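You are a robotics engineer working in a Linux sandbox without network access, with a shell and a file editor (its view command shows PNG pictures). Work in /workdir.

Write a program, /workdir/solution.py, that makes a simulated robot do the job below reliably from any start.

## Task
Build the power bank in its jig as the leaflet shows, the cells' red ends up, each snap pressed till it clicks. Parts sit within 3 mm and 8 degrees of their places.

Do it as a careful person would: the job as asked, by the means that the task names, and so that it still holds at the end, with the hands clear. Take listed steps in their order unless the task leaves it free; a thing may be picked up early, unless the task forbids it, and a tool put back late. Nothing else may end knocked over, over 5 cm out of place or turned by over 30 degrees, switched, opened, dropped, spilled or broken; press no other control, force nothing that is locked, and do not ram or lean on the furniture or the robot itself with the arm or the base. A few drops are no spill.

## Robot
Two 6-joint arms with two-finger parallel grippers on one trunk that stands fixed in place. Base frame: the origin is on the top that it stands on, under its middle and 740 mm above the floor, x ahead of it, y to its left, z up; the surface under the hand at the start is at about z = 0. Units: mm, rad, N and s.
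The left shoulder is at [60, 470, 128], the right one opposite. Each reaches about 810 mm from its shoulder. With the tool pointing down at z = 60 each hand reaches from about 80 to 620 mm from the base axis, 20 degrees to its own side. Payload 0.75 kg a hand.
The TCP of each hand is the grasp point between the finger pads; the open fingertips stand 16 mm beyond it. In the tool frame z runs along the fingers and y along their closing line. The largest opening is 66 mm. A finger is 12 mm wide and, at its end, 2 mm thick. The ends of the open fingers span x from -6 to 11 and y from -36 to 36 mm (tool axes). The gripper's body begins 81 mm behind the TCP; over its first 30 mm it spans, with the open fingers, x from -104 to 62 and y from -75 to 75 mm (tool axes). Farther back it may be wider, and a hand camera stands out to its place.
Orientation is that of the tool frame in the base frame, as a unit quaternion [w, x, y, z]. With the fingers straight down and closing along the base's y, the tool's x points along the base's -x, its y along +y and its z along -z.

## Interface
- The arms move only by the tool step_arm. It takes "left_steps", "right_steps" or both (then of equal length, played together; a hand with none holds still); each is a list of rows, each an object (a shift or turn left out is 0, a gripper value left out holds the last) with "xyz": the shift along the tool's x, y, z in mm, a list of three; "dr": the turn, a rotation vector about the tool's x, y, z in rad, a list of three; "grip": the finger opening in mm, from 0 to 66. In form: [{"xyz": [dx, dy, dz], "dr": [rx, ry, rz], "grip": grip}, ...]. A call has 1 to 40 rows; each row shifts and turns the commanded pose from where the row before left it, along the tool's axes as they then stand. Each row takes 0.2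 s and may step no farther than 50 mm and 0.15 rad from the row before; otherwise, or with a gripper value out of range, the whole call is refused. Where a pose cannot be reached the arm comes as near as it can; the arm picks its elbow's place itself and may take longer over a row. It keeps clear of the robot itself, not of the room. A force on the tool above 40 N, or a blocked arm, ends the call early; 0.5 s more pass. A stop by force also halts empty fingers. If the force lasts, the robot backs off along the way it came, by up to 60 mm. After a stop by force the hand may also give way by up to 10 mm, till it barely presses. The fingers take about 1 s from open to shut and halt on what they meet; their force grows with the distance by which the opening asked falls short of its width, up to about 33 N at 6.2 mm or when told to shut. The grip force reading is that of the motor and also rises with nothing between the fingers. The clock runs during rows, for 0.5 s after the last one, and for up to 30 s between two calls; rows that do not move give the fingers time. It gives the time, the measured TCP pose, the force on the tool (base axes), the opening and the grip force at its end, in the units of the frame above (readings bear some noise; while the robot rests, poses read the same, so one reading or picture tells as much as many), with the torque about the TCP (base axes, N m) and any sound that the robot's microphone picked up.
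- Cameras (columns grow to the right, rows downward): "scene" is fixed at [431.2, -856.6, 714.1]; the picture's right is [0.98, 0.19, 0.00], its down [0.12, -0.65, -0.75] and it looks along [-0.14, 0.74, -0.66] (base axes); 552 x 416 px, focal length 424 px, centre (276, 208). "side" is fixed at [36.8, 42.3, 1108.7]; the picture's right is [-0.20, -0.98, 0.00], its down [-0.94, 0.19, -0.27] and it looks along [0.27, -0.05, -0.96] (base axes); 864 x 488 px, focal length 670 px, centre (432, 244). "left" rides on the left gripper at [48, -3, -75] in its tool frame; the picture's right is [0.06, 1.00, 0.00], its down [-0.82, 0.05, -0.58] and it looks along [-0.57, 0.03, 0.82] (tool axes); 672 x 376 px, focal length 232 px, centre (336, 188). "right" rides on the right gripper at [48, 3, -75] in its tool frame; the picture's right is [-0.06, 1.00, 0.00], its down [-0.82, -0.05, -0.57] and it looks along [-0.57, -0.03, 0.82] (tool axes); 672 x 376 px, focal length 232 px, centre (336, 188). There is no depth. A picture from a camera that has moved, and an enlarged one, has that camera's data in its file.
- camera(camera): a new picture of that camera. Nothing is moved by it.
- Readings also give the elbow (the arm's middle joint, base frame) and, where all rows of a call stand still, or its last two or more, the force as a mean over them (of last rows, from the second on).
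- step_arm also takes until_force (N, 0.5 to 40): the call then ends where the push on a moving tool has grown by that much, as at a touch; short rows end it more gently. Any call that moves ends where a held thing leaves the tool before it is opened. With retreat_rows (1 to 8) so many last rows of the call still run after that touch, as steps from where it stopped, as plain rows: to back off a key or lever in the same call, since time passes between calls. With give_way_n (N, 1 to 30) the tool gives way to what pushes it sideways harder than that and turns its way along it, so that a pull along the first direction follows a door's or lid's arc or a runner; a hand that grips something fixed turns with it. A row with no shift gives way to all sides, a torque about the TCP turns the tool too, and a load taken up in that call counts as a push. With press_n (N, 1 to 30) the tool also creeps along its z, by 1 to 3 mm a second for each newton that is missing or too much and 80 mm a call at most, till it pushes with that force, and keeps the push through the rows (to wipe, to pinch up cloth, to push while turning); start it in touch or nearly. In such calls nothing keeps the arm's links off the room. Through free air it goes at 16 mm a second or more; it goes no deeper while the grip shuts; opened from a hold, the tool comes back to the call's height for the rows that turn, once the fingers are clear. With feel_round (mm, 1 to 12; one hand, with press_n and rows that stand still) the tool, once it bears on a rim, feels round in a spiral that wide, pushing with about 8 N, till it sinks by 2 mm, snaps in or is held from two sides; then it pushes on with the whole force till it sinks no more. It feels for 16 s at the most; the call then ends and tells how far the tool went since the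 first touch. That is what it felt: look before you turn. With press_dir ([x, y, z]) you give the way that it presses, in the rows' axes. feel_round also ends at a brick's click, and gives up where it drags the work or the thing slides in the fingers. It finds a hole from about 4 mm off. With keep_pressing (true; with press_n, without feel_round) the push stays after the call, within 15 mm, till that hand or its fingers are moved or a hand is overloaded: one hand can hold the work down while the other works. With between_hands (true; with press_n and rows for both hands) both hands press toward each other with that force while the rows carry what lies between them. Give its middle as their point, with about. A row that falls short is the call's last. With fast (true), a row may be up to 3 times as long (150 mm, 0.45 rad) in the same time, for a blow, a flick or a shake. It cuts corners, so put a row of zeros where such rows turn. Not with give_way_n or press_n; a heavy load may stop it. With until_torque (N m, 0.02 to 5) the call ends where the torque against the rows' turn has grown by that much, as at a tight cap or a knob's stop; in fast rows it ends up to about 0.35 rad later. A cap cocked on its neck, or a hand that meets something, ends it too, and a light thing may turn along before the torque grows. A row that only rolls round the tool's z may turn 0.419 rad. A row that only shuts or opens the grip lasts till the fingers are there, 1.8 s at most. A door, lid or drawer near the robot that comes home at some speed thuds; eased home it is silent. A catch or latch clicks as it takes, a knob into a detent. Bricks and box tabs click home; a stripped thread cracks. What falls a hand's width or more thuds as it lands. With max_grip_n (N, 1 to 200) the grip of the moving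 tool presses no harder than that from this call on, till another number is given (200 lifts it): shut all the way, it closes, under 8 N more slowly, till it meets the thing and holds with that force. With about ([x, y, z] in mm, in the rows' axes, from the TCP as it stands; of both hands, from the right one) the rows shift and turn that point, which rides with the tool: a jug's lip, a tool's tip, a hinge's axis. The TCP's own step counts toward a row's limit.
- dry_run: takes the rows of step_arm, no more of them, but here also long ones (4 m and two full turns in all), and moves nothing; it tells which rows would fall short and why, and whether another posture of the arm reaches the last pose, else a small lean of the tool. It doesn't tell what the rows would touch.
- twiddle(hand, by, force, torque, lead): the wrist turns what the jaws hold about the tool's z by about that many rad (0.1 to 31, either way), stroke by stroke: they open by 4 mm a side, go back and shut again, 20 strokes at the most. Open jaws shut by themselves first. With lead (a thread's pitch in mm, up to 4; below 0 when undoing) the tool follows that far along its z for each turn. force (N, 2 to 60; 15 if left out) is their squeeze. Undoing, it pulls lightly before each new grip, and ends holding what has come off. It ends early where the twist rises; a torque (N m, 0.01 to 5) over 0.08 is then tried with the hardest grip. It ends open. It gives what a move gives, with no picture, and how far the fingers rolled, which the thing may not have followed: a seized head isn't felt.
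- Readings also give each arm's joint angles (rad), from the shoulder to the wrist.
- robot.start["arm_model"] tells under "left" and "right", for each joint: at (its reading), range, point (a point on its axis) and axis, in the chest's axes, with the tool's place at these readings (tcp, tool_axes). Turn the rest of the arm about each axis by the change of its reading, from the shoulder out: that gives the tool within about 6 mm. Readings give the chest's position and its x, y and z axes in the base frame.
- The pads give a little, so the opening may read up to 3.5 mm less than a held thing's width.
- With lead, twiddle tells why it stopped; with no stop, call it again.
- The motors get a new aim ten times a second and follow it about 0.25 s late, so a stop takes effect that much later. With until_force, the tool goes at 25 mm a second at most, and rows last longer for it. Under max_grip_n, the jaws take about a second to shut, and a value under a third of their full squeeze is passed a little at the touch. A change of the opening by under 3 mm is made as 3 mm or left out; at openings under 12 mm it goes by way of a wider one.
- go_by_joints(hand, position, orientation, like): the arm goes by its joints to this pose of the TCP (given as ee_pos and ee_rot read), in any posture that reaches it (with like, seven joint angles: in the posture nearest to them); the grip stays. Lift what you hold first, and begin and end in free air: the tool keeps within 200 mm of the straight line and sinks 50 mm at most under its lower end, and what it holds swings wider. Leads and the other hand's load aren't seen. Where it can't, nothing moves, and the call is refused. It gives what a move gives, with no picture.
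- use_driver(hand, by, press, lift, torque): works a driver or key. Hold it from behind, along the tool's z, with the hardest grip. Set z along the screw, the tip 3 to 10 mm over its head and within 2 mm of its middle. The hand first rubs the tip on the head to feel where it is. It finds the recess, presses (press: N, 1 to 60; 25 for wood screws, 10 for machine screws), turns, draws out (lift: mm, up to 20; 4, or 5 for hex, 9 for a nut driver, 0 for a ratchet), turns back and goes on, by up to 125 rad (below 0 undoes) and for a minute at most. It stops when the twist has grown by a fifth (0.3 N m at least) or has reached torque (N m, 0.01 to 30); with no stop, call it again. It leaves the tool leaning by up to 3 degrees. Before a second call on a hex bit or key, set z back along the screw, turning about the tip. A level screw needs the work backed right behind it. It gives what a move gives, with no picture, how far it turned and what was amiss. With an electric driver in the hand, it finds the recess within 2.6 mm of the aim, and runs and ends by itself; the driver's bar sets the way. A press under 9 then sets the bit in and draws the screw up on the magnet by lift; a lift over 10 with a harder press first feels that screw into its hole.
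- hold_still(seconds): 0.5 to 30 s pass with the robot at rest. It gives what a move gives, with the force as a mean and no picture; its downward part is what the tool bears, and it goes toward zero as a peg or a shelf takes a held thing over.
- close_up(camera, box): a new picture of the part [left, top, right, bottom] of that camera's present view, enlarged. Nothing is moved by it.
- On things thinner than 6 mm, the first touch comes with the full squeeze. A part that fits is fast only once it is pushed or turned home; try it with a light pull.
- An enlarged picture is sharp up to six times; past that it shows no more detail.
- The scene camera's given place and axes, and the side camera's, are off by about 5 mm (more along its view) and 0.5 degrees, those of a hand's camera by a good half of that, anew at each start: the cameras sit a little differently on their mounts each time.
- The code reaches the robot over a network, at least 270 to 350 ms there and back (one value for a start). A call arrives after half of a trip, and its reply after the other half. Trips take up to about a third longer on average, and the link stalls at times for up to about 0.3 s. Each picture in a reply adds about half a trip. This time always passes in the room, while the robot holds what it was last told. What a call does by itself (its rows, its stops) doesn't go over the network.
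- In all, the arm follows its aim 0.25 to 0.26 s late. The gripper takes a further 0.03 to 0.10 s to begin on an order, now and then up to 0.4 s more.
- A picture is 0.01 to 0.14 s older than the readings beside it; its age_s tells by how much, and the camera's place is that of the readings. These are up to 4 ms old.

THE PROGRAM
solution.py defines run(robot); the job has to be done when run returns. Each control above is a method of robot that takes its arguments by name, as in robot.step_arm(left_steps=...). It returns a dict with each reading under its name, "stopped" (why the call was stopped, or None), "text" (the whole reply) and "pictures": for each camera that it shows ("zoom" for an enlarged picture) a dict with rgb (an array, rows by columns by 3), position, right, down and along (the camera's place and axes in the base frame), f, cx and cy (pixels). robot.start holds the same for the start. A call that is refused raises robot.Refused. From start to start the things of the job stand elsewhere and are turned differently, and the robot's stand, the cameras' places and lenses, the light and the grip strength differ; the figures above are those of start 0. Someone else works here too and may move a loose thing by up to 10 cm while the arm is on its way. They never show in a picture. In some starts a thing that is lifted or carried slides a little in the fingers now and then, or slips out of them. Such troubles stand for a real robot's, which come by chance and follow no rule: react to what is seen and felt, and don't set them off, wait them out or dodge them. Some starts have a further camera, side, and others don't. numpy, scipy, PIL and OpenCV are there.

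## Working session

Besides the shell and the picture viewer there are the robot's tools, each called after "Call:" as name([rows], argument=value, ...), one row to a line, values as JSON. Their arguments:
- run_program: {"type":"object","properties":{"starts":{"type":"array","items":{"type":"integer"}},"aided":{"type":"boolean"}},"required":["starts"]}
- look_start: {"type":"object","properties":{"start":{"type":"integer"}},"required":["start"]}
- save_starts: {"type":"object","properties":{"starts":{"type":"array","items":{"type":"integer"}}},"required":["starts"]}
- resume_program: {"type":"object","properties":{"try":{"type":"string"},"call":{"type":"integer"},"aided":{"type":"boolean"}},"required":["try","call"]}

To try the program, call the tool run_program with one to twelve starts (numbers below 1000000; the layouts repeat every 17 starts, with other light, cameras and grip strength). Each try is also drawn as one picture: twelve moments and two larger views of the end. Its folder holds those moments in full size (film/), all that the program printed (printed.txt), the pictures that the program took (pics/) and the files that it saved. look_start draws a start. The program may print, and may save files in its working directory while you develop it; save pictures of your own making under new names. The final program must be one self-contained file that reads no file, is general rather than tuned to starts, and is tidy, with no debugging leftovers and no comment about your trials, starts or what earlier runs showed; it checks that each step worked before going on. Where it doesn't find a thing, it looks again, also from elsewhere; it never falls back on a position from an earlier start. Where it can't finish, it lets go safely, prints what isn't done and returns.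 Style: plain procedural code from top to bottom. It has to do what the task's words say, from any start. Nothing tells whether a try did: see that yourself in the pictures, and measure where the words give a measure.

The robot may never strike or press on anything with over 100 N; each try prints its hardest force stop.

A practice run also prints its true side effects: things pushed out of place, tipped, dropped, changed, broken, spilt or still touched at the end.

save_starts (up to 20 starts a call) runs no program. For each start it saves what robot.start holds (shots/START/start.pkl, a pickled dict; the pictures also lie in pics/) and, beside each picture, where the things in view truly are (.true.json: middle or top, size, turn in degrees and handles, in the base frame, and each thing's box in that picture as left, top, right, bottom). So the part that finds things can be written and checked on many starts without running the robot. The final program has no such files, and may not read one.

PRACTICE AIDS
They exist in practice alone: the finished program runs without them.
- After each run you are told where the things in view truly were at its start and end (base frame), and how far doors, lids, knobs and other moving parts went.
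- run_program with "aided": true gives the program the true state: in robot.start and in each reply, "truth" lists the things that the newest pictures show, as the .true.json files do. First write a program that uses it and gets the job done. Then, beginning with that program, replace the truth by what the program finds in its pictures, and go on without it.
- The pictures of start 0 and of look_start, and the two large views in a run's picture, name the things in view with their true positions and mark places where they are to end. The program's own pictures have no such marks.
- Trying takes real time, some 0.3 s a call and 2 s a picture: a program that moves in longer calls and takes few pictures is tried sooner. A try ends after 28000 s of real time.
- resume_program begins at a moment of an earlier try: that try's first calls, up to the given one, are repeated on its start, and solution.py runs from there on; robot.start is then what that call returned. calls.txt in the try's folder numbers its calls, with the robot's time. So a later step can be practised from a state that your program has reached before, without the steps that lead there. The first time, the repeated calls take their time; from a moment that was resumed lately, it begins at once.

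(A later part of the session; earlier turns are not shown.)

```bash
cd /workdir && ls && wc -l src/*.py
```

```text
build.py
ck
dev
mont.py
notes.txt
pics
runs
shots
solution.py
src
start0
view
   225 src/10_geometry.py
    89 src/20_shapes.py
   172 src/30_vision.py
   292 src/40_arm.py
    44 src/50_eyes.py
    68 src/52_calibrate.py
   245 src/55_find.py
   158 src/58_survey.py
   103 src/60_space.py
   200 src/65_plan.py
   296 src/70_handle.py
   170 src/80_job.py
  2062 total
```

```bash
cd /workdir && cat src/40_arm.py
```

```text
# ---------------------------------------------------------------- the arms
# The joints are read with a fixed error each (offsets) and stop short of their command by their friction (lag).

JOINTS = [0, 1, 3, 4, 5, 6]
USUAL_LAG = {1: np.array([2, 6, 1, 1.5, 4, 2.5]) / 1000, -1: np.array([-2.8, 0, -13, -1.5, -3, -2]) / 1000}
SHOULDER_LAG_PER_MM = {1: -0.019e-3, -1: -0.092e-3}
SHAKE = np.array([8, 0, 0, 0, 14, 0]) / 1000
STIFFNESS = np.array([43, 265, 227, 10.4, 37, 10.4]) * 1000  # N mm for each rad between command and joint


def read_pose(reply, name):
    w, x, y, z = reply[name + "_ee_rot"]
    return frame(reply[name + "_ee_pos"], Rotation.from_quat([x, y, z, w]).as_matrix())


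def squared_up(columns):
    return Rotation.from_matrix(np.array(columns, float).T).as_matrix()


def camera_pose(picture):
    return frame(picture["position"], squared_up([picture["right"], picture["down"], picture["along"]]))


def make_arm(robot, name):
    model, picture = robot.start["arm_model"][name], robot.start["pictures"][name]
    chest = np.array(robot.start["chest position"])
    arm = Record(robot=robot, name=name, zero=np.array(model["at"])[JOINTS], limits=np.array(model["range"])[JOINTS],
                 axes=unit(np.array(model["axis"])[JOINTS]), points=np.array(model["point"])[JOINTS] + chest,
                 tool=frame(chest + model["tcp"], squared_up(model["tool_axes"])),
                 errors=np.zeros(11), offsets=np.zeros(6), flange=np.eye(4), lens=picture, gain=colour_gain(picture),
                 held=None, hold=None, in_hand=None, bite=0.0, origin=None, width=0.0, span=66.0, snaps=0, command=None, sides=np.zeros(6),
                 lag={side: lag.copy() for side, lag in USUAL_LAG.items()})
    arm.joints = arm.zero.copy()
    arm.mount = inverse(read_pose(robot.start, name)) @ camera_pose(picture)
    take_readings(arm, robot.start)
    arm.rest = joints_for(arm, frame(arm.points[1] + (200, 0, 120), DOWN))
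    return arm


def chain(arm, joints):
    """The tool's pose, and the axis and a point of each joint."""
    motion, axes, points = np.eye(4), np.empty((6, 3)), np.empty((6, 3))
    for k in range(6):
        axes[k], points[k] = motion[:3, :3] @ arm.axes[k], apply(motion, arm.points[k])
        rotation = turn(arm.axes[k] * (joints[k] - arm.zero[k]))
        motion = motion @ frame(arm.points[k] - rotation @ arm.points[k], rotation)
    return motion @ arm.tool, axes, points


def jacobian_of(pose, axes, points):
    return np.vstack([np.cross(axes, pose[:3, 3] - points).T, axes.T])


def solve_joints(arm, pose, near):
    """The joint angles for a pose, found from those nearby; None if there are none."""
    joints = np.array(near, float)
    for _ in range(30):
        now, axes, points = chain(arm, joints)
        step = np.linalg.solve(jacobian_of(now, axes, points) + 1e-9 * np.eye(6), difference(pose, now))
        joints += step * min(1, 0.5 / (abs(step).max() + 1e-12))
        if abs(step).max() < 1e-4:
            return joints
    return None


def tool_at(arm, joints):
    """Where the tool truly is when the joints read like this."""
    return chain(arm, joints + arm.offsets)[0] @ arm.flange


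def tool_of(arm):
    return tool_at(arm, arm.joints)


def joints_for(arm, pose, near=None):
    """The readings that put the tool truly at a pose; None if they lie at the edge of the arm's range or beyond."""
    pose = pose @ inverse(arm.flange)
    if near is None:
        wrist = apply(pose, -200 * Z) - arm.points[1]
        if norm(wrist) > 600:
            return None
        joints = solve_joints(arm, pose, [math.atan2(wrist[1], wrist[0]) * arm.axes[0, 2], 0.2, 1.3, 0, 1.5, 0])
        if joints is not None:
            joints[5] = (joints[5] - arm.offsets[5] + math.pi) % (2 * math.pi) - math.pi + arm.offsets[5]
    else:
        joints = solve_joints(arm, pose, near + arm.offsets)
    if joints is None:
        return None
    joints -= arm.offsets
    inside = (joints > arm.limits[:, 0] + 0.06).all() and (joints < arm.limits[:, 1] - 0.06).all()
    return joints if inside and joints[2] > 0.3 and joints[4] > 0.25 else None


def reach_for(arm, pose, near=None):
    joints = joints_for(arm, pose, near)
    if joints is None:
        raise Setback("the %s arm does not reach there" % arm.name)
    return joints


def take_readings(arm, reply):
    angles = np.array(reply[arm.name + "_joint angles"])[JOINTS]
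    joints = solve_joints(arm, read_pose(reply, arm.name), angles)
    arm.joints = angles if joints is None else joints
    arm.opening = reply[arm.name + "_opening"]
    arm.reply = reply


def rows_between(start, goal):
    shift, rotation = goal[:3, 3] - start[:3, 3], turn_vector(start[:3, :3].T @ goal[:3, :3])
    count = max(1, math.ceil(norm(shift) / 48), math.ceil(norm(rotation) / 0.145))
    return [{"xyz": (shift @ start[:3, :3] @ turn(rotation * k / count) / count).tolist(), "dr": (rotation / count).tolist()}
            for k in range(count)]


def ask(arm, control, **arguments):
    """Calls a control of the robot, and counts the snaps that were heard meanwhile."""
    try:
        reply = getattr(arm.robot, control)(**arguments)
    except arm.robot.Refused as refusal:
        arm.command = None
        raise Setback("the robot refused: %s" % refusal)
    arm.snaps += "snap" in str(reply.get("heard"))
    return reply


def has_load(arm):
    return arm.held is not None and arm.opening > arm.width - 5


def play(arm, rows, may_stop=False):
    """Sends rows to the arm; False if the arm did not run them as told."""
    for first in range(0, len(rows), 40):
        reply = ask(arm, "step_arm", **{arm.name + "_steps": rows[first:first + 40]})
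        take_readings(arm, reply)
        stopped = reply["stopped"] or "out of reach" in reply["text"]
        if stopped:
            arm.command = None
        if arm.held is not None and ("left the tool" in str(stopped) or not has_load(arm)):
            item, arm.held = arm.held, None
            item.pose = tool_of(arm) @ arm.in_hand
            raise Setback("the %s slipped out of the hand" % item.shape.name)
        if stopped and not may_stop:
            raise Setback("the %s arm was stopped: %s" % (arm.name, stopped))
        if stopped:
            return False
    return True


def regain_command(arm):
    """Gives the arm an absolute aim, so that later rows start from a known command."""
    pose = chain(arm, arm.joints)[0]
    x, y, z, w = Rotation.from_matrix(pose[:3, :3]).as_quat()
    like = np.insert(arm.joints, 2, 0.0).tolist()
    take_readings(arm, ask(arm, "go_by_joints", hand=arm.name, position=pose[:3, 3].tolist(), orientation=[w, x, y, z], like=like))
    arm.command, arm.sides = pose, np.zeros(6)


def lag_of(arm, joints, sides):
    """How far the command lies from each joint while it moves to the given side."""
    lag = np.where(sides > 0, arm.lag[1], arm.lag[-1])
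    lever = norm((chain(arm, joints)[0][:3, 3] - arm.points[1])[:2])
    lag[1] += SHOULDER_LAG_PER_MM[1 if sides[1] > 0 else -1] * lever
    return lag


def rows_for(arm, commands):
    rows = []
    for command in commands:
        goal = chain(arm, command)[0]
        rows += rows_between(arm.command, goal)
        arm.command = goal
    return rows


def follow(arm, path, free=True):
    """Runs through a list of joint readings, commanding each joint ahead of its aim by its lag."""
    commands, aims, sides = [command_of(arm)], arm.joints.copy(), np.zeros(6)
    for joints in path:
        moving = abs(joints - aims) > 7e-4
        sides = np.where(moving, np.sign(joints - aims), sides)
        lag, slack = lag_of(arm, joints, sides), commands[-1] - aims
        if (abs(lag - slack) * moving).max() > 0.008 and norm(joints - aims) < 0.08:
            commands.append(np.where(moving, aims + 0.85 * lag + 0.15 * slack, commands[-1]))
        commands.append(np.where(moving, joints + lag, commands[-1]))
        travel, aims = joints - arm.joints, np.where(moving, joints, aims)
    arm.sides = np.where(sides == 0, arm.sides, sides)
    send(arm, commands[1:])
    for k in range(6):
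        if free and 0.005 < travel[k] * sides[k] < 0.25:
            arm.lag[sides[k]][k] += 0.25 * np.clip(aims[k] - arm.joints[k], -0.01, 0.01)


def joint_path(arm, start, goal):
    """Joint readings along an even swing of all joints."""
    poses = [tool_at(arm, start + (goal - start) * share) for share in np.linspace(0, 1, 7)]
    steps = np.array([difference(b, a) for a, b in zip(poses, poses[1:])])
    count = math.floor(6 * max(norm(steps[:, :3], axis=1).max() / 40, norm(steps[:, 3:], axis=1).max() / 0.135))
    shares = np.cumsum([0.4] + [1] * count + [0.5, 0.2])
    return [start + (goal - start) * share / shares[-1] for share in shares]


def levers_of(arm, point):
    """How far a point of the tool moves for each rad of each joint."""
    tool, axes, points = chain(arm, arm.joints + arm.offsets)
    return np.cross(axes, apply(tool, point) - points)


def miss_of(arm, tool, point):
    return apply(tool_of(arm), point) - apply(tool, point)


def command_of(arm):
    if arm.command is None:
        regain_command(arm)
    return solve_joints(arm, arm.command, arm.joints)


def send(arm, commands):
    play(arm, rows_for(arm, commands) + [{}])


def move_to(arm, tool, stride=16, free=True):
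    """Moves the tool in a straight line."""
    start, path = tool_of(arm), [arm.joints]
    change = difference(tool, start)
    count = max(1, math.ceil(norm(change[:3]) / stride), math.ceil(norm(change[3:]) / 0.12))
    for k in range(1, count + 1):
        path.append(reach_for(arm, nudge(start, change * k / count), path[-1]))
    follow(arm, path[1:], free)


def trim(arm, tool, point, sideways, upward):
    """Brings a point of the tool within so many mm of its aim, shaking the base and the wrist loose from their friction."""
    play_of = (lag_of(arm, arm.joints, np.ones(6)) - lag_of(arm, arm.joints, -np.ones(6))) / 2
    command = command_of(arm) - arm.sides * play_of * [1, 0.8, 0.8, 1, 1, 1]
    for attempt in range(7):
        if norm(arm.reply[arm.name + "_force"]) > 19:
            return ease_off(arm)
        levers, change = levers_of(arm, point), np.zeros(6)
        change[[0, 1, 4]] = np.linalg.solve(levers[[0, 1, 4]].T, -miss_of(arm, tool, point))
        height = abs(change[1] * levers[1, 2])
        if norm(change[[0, 4]] @ levers[[0, 4]]) < sideways * (1 + attempt / 8) and height < upward * (1 + attempt / 8):
            break
        command = command + change * (0.8 if attempt else 1) * [1, height > upward, 1, 1, 1, 1]
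        shakes = [command + SHAKE * share for share in (1, -0.8, 0.6, -0.45, 0.3, -0.15, 0)]
        if height > upward:
            for shake, lift in zip(shakes, (-play_of[1] - 0.014, -play_of[1] - 0.014, 0, 0.8 * play_of[1], 0.8 * play_of[1])):
                shake[1] += lift
        send(arm, shakes)
        arm.sides = np.zeros(6)


def sink(arm, point, depth):
    """Lowers a point of the tool by the shoulder alone, which keeps it on a known arc."""
    command, arm.sides[1] = command_of(arm), 1
    start = arm.joints[1] + lag_of(arm, arm.joints, np.ones(6))[1]
    send(arm, [np.r_[command[0], start - share * depth / levers_of(arm, point)[1, 2], command[2:]]
               for share in np.linspace(0, 1, 2 + round(depth / 4))])


def over(arm, tool, point, height):
    """The pose from which the shoulder alone lowers the tool into the given one."""
    return tool_at(arm, reach_for(arm, tool, arm.joints) + np.eye(6)[1] * height / levers_of(arm, point)[1, 2])


def set_grip(arm, opening):
    play(arm, [{"grip": opening}, {}])


def slack_of(arm):
    """The command under which no joint pushes either way."""
    return arm.joints + (lag_of(arm, arm.joints, np.ones(6)) + lag_of(arm, arm.joints, -np.ones(6))) / 2


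def ease_off(arm):
    command_of(arm)
    send(arm, [slack_of(arm)])
    arm.sides = np.zeros(6)


def press(arm, point, forces):
    """Bears straight down at a point of the tool with each force in turn, till something snaps; then eases off."""
    command_of(arm)
    slack, snaps, give = slack_of(arm), arm.snaps, -levers_of(arm, point)[:, 2] / STIFFNESS
    for force in forces:
        went = play(arm, rows_for(arm, [slack + give * force] * 3), may_stop=True)
        note("  press", force, apply(tool_of(arm), point), arm.reply[arm.name + "_force"], arm.reply.get("heard"), arm.reply["stopped"])
        if arm.snaps > snaps or not went:
            break
    ease_off(arm)
```

```bash
cd /workdir && cat src/70_handle.py
```

```text
# ---------------------------------------------------------------- taking parts and setting them down

GENTLE, FIRM, HARD = (8,), (10, 16, 22), (12, 20, 27, 33, 38, 46, 55)  # forces of a press, in N


def surroundings(item, margin):
    return np.vstack([corners_of(item) + margin * np.array([x, y, 0]) for x, y in CORNERS])


def sight_part(view, item, others, reach, prior):
    """Corrects the pose of a part from a picture; gives the fit."""
    spins = item.shape.repeats == ROUND and abs(item.pose[2, 2]) > 0.9
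    yaws = [0] if spins or reach < 5 else np.array([-8, -4, 0, 4, 8]) * DEG
    result = judge(view, item, others, reach, yaws, prior)
    note("sight", item.shape.name, result.score, result.quality, difference(result.pose, item.pose), view=view, items=[thing(item.shape, result.pose)])
    if result.score < 0.35 and result.quality < 0.7:
        raise Unseen("the %s is not where it was" % item.shape.name)
    result = fit([view], thing(item.shape, result.pose), others, prior, 1.2, item.pose)
    item.pose = result.pose
    return result


def right_way_round(view, item, others):
    """The pose, among those that fill the same space, that a picture bears out best."""
    if item.shape is SLEEVE:
        return read_lettering([view], item)
    poses = [item.pose] + flips_of(item)
    evidence = [judge(view, thing(item.shape, pose), others, 3, [0], spread(2, 1.5, 2, 2)).evidence for pose in poses]
    note("flips", np.array(evidence))
    return poses[np.argmax([1.2 * evidence[0]] + evidence[1:])]


def grip_doubt(arm, pose, slide):
    """The covariance of a pose for a held part that may have slid so far between the pads, and turned there."""
    tool, wobble = tool_of(arm), 0.7 if arm.width > 5 else slide
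    carry = np.kron(np.eye(2), tool[:3, :3])
    carry[:3, 3:] = np.cross(np.eye(3), pose[:3, 3] - apply(tool, GRIP_POINT)).T @ tool[:3, :3]
    return carry @ np.diag(np.r_[slide / 2, 0.6, slide / 2, np.array([wobble, slide ** 2 / 16, wobble]) * DEG] ** 2) @ carry.T


def bite_of(arm):
    """How far the held part reaches in between the fingers."""
    start = TIP - 60 * Z + Y * (arm.width / 2 - 0.9)
    return 60 - min(60, *[cast(start + X * x, Z[None], [thing(arm.held.shape, arm.in_hand)])[0][0] for x in (-3, 0, 3)])


def sight_held(scene, arm):
    """Finds how the held part sits in the hand, and whether it is still held well."""
    item, others, best = arm.held, obstacles(scene), None
    item.pose = tool_of(arm) @ arm.in_hand
    view = look(arm, surroundings(item, 8))
    down = unit(-view.tool[2, :3] * [1, 0, 1])
    guesses = [(0 * Z, 0, 3), (0 * Z, 0, 8), (6 * down, 0, 5), (12 * down, 0, 5), (8 * Z, 0, 5)]
    for shift, twist, slide in guesses + [(0 * Z, twist, 10) for twist in (15, -15, 30, -30)]:
        pose = view.tool @ frame(GRIP_POINT + shift, turn(Y * twist * DEG)) @ frame(-GRIP_POINT) @ arm.in_hand
        result = fit([view], thing(item.shape, pose), others, grip_doubt(arm, pose, slide), slide)
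        result = fit([view], thing(item.shape, result.pose), others, grip_doubt(arm, pose, slide), 1.2, pose)
        if best is None or result.quality > max(best.quality + 0.1, 0.55):
            best = result
        if best.quality > 0.7:
            break
    note("held", item.shape.name, best.quality, best.support, difference(inverse(view.tool) @ best.pose, arm.in_hand), bite_of(arm), view=view, items=[thing(item.shape, best.pose)])
    if best.quality < 0.4:
        raise Setback("the %s is not to be made out in the hand" % item.shape.name)
    item.pose, arm.in_hand = best.pose, inverse(view.tool) @ best.pose
    if not arm.hold.weak and bite_of(arm) < min(0.5 * arm.bite - 0.5, 5):
        arm.hold.weak = True
        raise Setback("the %s has slid to the fingertips" % item.shape.name)


def look_past(scene, arm):
    """A picture of the work, past the held part."""
    view = look(arm, corners_of(scene.jig))
    view.fingers = view.fingers + [thing(arm.held.shape, view.tool @ arm.in_hand)]
    return view


def take(scene, plan):
    """Picks a loose part up, looking at it on the way in; leaves it if it lies otherwise than the plan has it."""
    arm, hold, item = plan.arm, plan.hold, plan.site.item
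    planned, spin, others = item.pose, inverse(item.pose) @ plan.pose, neighbours(item, obstacles(scene))
    travel(scene, arm, reach_for(arm, backed(plan.pose @ hold.pose, STANDOFF), plan.joints))
    arm.span = plan.opening
    set_grip(arm, arm.span)
    prior = spread(10, 4, 2, 8)
    for reach, distance in ((14, 24), (3, 0)):
        view = look(arm, surroundings(item, reach + 6))
        prior = sight_part(view, item, others, reach, prior).covariance + np.diag(spread(0.4, 0.4, 0.2, 0.2) ** 2)
        if distance:
            item.pose = right_way_round(view, item, others)
        if norm(corners_of(item) - apply(planned, item.shape.corners), axis=1).max() > 9 + item.shape.radius / 15:
            note("lies otherwise", difference(item.pose, planned))
            return move_to(arm, backed(tool_of(arm), 0 if distance else 40))
        tool = item.pose @ spin @ hold.pose
        move_to(arm, backed(tool, distance))
        trim(arm, backed(tool, distance), TIP, 1.0 if distance == 0 else 2.0, 1.2 if distance == 0 else 4)
    if norm(miss_of(arm, tool, TIP)) > 4:
        raise Unseen("the fingers do not get round the %s" % item.shape.name)
    set_grip(arm, hold.width - 8.5 if hold.width > 22 else 0)
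    note("gripped", arm.opening, hold.width, miss_of(arm, tool, TIP), arm.reply[arm.name + "_gripper_force"])
    if not max(hold.width - 4, 0.3) < arm.opening < hold.width + 2:
        raise Unseen("the fingers did not close on the %s" % item.shape.name)
    arm.held, arm.width, arm.hold, arm.origin = item, hold.width, Record(width=hold.width, cost=0.0, weak=hold.weak), arm.joints
    arm.in_hand = frame(-Y * apply(inverse(tool_of(arm)) @ tool, TIP)[1]) @ inverse(tool_of(arm)) @ item.pose @ spin
    arm.bite = bite_of(arm)
    move_to(arm, raised(tool_of(arm), 22), stride=10)
    sight_held(scene, arm)


def let_go(arm):
    """Opens the fingers and draws them back along their own length."""
    arm.held = None
    set_grip(arm, arm.span)
    move_to(arm, backed(tool_of(arm), 45))


def tool_for(arm, pose, height=0.0):
    """The pose of the tool that puts the held part so high over the given pose."""
    return raised(pose, height) @ inverse(arm.in_hand)


def set_down(scene, plan):
    """Stands the held part on the table."""
    arm, item = plan.arm, plan.arm.held
    travel(scene, arm, reach_for(arm, tool_for(arm, plan.pose, plan.site.rise), plan.joints))
    sight_held(scene, arm)
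    move_to(arm, tool_for(arm, plan.pose, 10))
    sight_held(scene, arm)
    foot = apply(inverse(tool_for(arm, plan.pose)), apply(plan.pose, item.shape.middle) * [1, 1, 0])
    move_to(arm, over(arm, tool_for(arm, plan.pose), foot, 5), stride=5)
    sink(arm, foot, miss_of(arm, tool_for(arm, plan.pose), foot)[2] + 2.5)
    press(arm, foot, GENTLE)
    note("set down", miss_of(arm, tool_for(arm, plan.pose), foot), arm.reply[arm.name + "_force"])
    item.pose = frame(miss_of(arm, tool_for(arm, plan.pose), foot) * [1, 1, 0]) @ plan.pose
    arm.span = plan.opening
    let_go(arm)


def put_back(scene, arm):
    """Returns the held part to where it was taken from."""
    tool = tool_at(arm, arm.origin)
    travel(scene, arm, reach_for(arm, raised(tool, 22), arm.origin))
    move_to(arm, raised(tool, 1), stride=4, free=False)
    arm.held.pose = tool_of(arm) @ arm.in_hand
    let_go(arm)


# ---------------------------------------------------------------- putting parts in their seats

def locate_base(scene, step, views, jig, reach):
    """Where the jig would lie for the arm that took these pictures, judged by what the step's part goes onto."""
    standing = [scene.jig] + scene.built
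    work, pose = joined(standing, scene.jig.pose), jig
    for span in (reach, 1.5):
        pose = fit(views, thing(work, pose), [], spread(reach / 2, reach / 2, 0.5, 0.5), span, jig).pose
    base = joined([item for item in standing if item.shape is step.base], scene.jig.pose)
    others = [thing(item.shape, pose @ inverse(scene.jig.pose) @ item.pose) for item in standing if item.shape is not step.base]
    result = fit(views, thing(base, pose), others, spread(0.8, 0.5, 0.15, 1), 2.5)
    result = fit(views, thing(base, result.pose), others, spread(0.8, 0.5, 0.15, 1), 1.2, pose)
    note("base", result.quality, result.support, difference(pose, jig), difference(result.pose, pose), view=views[-1], items=[thing(base, result.pose)])
    if result.quality < 0.3 and result.expected > 60:
        raise Setback("the %s is not in its place" % step.base.name)
    return result.pose


def pass_gate(scene, arm, step, seat, gate, views, jig):
    """Lowers the held part past the height at which it meets the rest; gives the pose of the jig as last seen."""
    for _ in range(5):
        move_to(arm, over(arm, tool_for(arm, jig @ seat, gate), arm.in_hand[:3, 3], 4.5), stride=6)
        sight_held(scene, arm)
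        jig = locate_base(scene, step, views + [look_past(scene, arm)], jig, 2)
        aim, foot = tool_for(arm, jig @ seat, gate), arm.in_hand[:3, 3]
        trim(arm, over(arm, aim, foot, 4.5), foot, 0.5, 2)
        note("over", miss_of(arm, aim, foot), arm.reply[arm.name + "_force"])
        sink(arm, foot, miss_of(arm, aim, foot)[2] + min(4, gate + 1))
        note("sunk", miss_of(arm, aim, foot), arm.reply[arm.name + "_force"], arm.reply.get("heard"))
        if gate < 4 and (norm(miss_of(arm, aim, foot)[:2]) < 1 or arm.snaps):
            return jig
        if gate > 4 and miss_of(arm, aim, foot)[2] > -2:
            sink(arm, foot, 4)
            note("sunk more", miss_of(arm, aim, foot), arm.reply[arm.name + "_force"], arm.reply.get("heard"))
        if gate > 4 and miss_of(arm, aim, foot)[2] < -2:
            return jig
        move_to(arm, tool_for(arm, jig @ seat, gate + 12))
    raise Setback("the %s does not go in" % arm.held.shape.name)


def misfit(scene, arm, step, item, seat, jig):
    """Looks at a part that was let go at its seat; gives how far it is off, or None if it is not to be seen there."""
    seated = thing(item.shape, jig @ seat)
    view = look(arm, np.vstack([corners_of(scene.jig), surroundings(seated, 8)]))
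    view.fingers = view.fingers + [seated]
    jig = locate_base(scene, step, [view], jig, 3)
    view = look(arm, surroundings(seated, 12))
    others = [thing(other.shape, jig @ inverse(scene.jig.pose) @ other.pose) for other in scene.built + [scene.jig]]
    result = fit([view], thing(item.shape, jig @ seat), others, spread(2, 6, 3, 3), 6)
    result = fit([view], thing(item.shape, result.pose), others, spread(2, 6, 3, 3), 1.5, jig @ seat)
    note("seated", result.quality, difference(inverse(jig) @ result.pose, seat), view=view, items=[thing(item.shape, result.pose)])
    if result.quality < 0.4:
        return None
    pose = right_way_round(view, thing(item.shape, result.pose), others) if item.shape is CELL else result.pose
    item.pose = scene.jig.pose @ inverse(jig) @ pose
    return offset_from(item, scene.jig.pose @ seat)


def offset_from(item, seat):
    """How far a part lies beside and above a seat (mm), and how far it is turned from it (degrees)."""
    shift = middle_of(item) - apply(seat, item.shape.middle)
    angle = min(norm(difference(item.pose, pose)[3:]) for pose in equivalents(item.shape, seat))
    return norm(shift[:2]), shift[2], (tilt_of(item.pose) if item.shape.repeats == ROUND else angle) / DEG


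def press_home(scene, item, spot, forces):
    """Presses on a spot of a part with the shut fingertips, across the wall if it is the sleeve; gives the arm that did."""
    yaws = [yaw for yaw in np.arange(0, 360, 15) * DEG if item.shape is not SLEEVE or abs(math.sin(yaw)) > 0.7]
    site = make_site([flat(*apply(item.pose, spot) + 3 * Z, yaw_of(item.pose) + yaw) for yaw in yaws], obstacles(scene), gaps=(0,))
    plans = [plan for plan in (best_stance(arm, hold, site) for arm in scene.arms for hold in FINGERTIP_HOLDS) if plan]
    if not plans:
        raise Setback("no way to press on the " + item.shape.name)
    plan = min(plans, key=lambda plan: plan.cost + min(norm(plan.joints - plan.arm.joints), 2))
    arm, tool = plan.arm, plan.pose @ plan.hold.pose
    travel(scene, arm, reach_for(arm, raised(tool, 25), plan.joints))
    set_grip(arm, 50)
    sight_part(look(arm, surroundings(item, 10)), item, neighbours(item, obstacles(scene)), 4, spread(2, 1.5, 1, 1))
    arm.span = 0
    set_grip(arm, 0)
    tip = TIP + X * HALF_TIP * np.clip(-8 * tool[2, 0], -1, 1)
    tool = frame(apply(item.pose, spot) - apply(tool, tip)) @ tool
    move_to(arm, over(arm, tool, tip, 5), stride=8)
    trim(arm, over(arm, tool, tip, 5), tip, 1.2, 3)
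    sink(arm, tip, miss_of(arm, tool, tip)[2] + 2)
    note("touch", miss_of(arm, tool, tip), arm.reply[arm.name + "_force"])
    if not snap_heard(scene):
        press(arm, tip, forces)
    move_to(arm, raised(tool_of(arm), 35), stride=10)
    set_grip(arm, 66)
    return arm


def snap_heard(scene):
    return any(arm.snaps for arm in scene.arms)


def secure(scene, arm, step, item, jig):
    """Makes sure that a part that lies at its seat is home, pressing on it if it is not; then counts it as built."""
    seat = min(equivalents(item.shape, step.seat), key=lambda pose: norm(difference(scene.jig.pose @ pose, item.pose)[3:]))
    for presses_left in (2, 1, 0):
        off = misfit(scene, arm, step, item, seat, jig)
        near = off is not None and off[0] < 3.5 and abs(off[1]) < 4.5 and off[2] < 8
        if step.snaps:
            home = snap_heard(scene) and (off is None or off[0] < 6 and off[2] < 15)
        else:
            home = near and off[0] < 2.6 and off[1] < 2.5 and off[2] < 4.5
        if home:
            scene.loose.remove(item)
            scene.built.append(thing(item.shape, scene.jig.pose @ seat))
            scene.steps.remove(step)
            return
        if off is None:
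            raise Unseen("the %s is not to be seen in its seat" % item.shape.name)
        if not near or not presses_left:
            raise Stuck("the %s does not go home" % item.shape.name)
        arm, jig = press_home(scene, item, step.spot, HARD if step.snaps else FIRM[:2]), scene.jig.pose


def put_in(scene, plan, step):
    """Brings the held part into its seat and makes sure that it sits there."""
    arm, item, jig = plan.arm, plan.arm.held, scene.jig.pose
    seat, arm.span, views = inverse(jig) @ plan.pose, plan.opening, []
    travel(scene, arm, reach_for(arm, tool_for(arm, plan.pose, step.rise), plan.joints))
    sight_held(scene, arm)
    for side in SIDES if item.shape.radius > 36 else ():
        above = tool_for(arm, plan.pose, step.rise)
        aside = frame(side * 45 * unit(above[:3, 1] * [1, 1, 0])) @ above
        joints = joints_for(arm, aside, plan.joints)
        if joints is not None and clearance(carried_points(arm, joints), obstacles(scene)) > 6:
            move_to(arm, aside)
            views.append(look_past(scene, arm))
    move_to(arm, tool_for(arm, plan.pose, step.rise))
    views.append(look_past(scene, arm))
    jig = locate_base(scene, step, views, jig, 5)
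    for gate in step.gates:
        move_to(arm, tool_for(arm, jig @ seat, gate + 12), stride=10)
        jig = pass_gate(scene, arm, step, seat, gate, views, jig)
    if step.gates[-1] > 4:
        move_to(arm, tool_for(arm, jig @ seat, plan.drop - 1), stride=4, free=False)
    note("down", miss_of(arm, tool_for(arm, jig @ seat), arm.in_hand[:3, 3]), arm.reply[arm.name + "_force"])
    if miss_of(arm, tool_for(arm, jig @ seat), arm.in_hand[:3, 3])[2] > plan.drop + 6:
        raise Setback("the %s does not go down" % item.shape.name)
    if plan.drop == 0 and not arm.snaps and item.shape is not CELL and tool_of(arm)[2, 2] < -0.75:
        press(arm, arm.in_hand[:3, 3], FIRM if step.snaps else GENTLE)
    note("pressed", miss_of(arm, tool_for(arm, jig @ seat), arm.in_hand[:3, 3]), arm.snaps)
    item.pose = scene.jig.pose @ seat
    let_go(arm)
    secure(scene, arm, step, item, jig)
```

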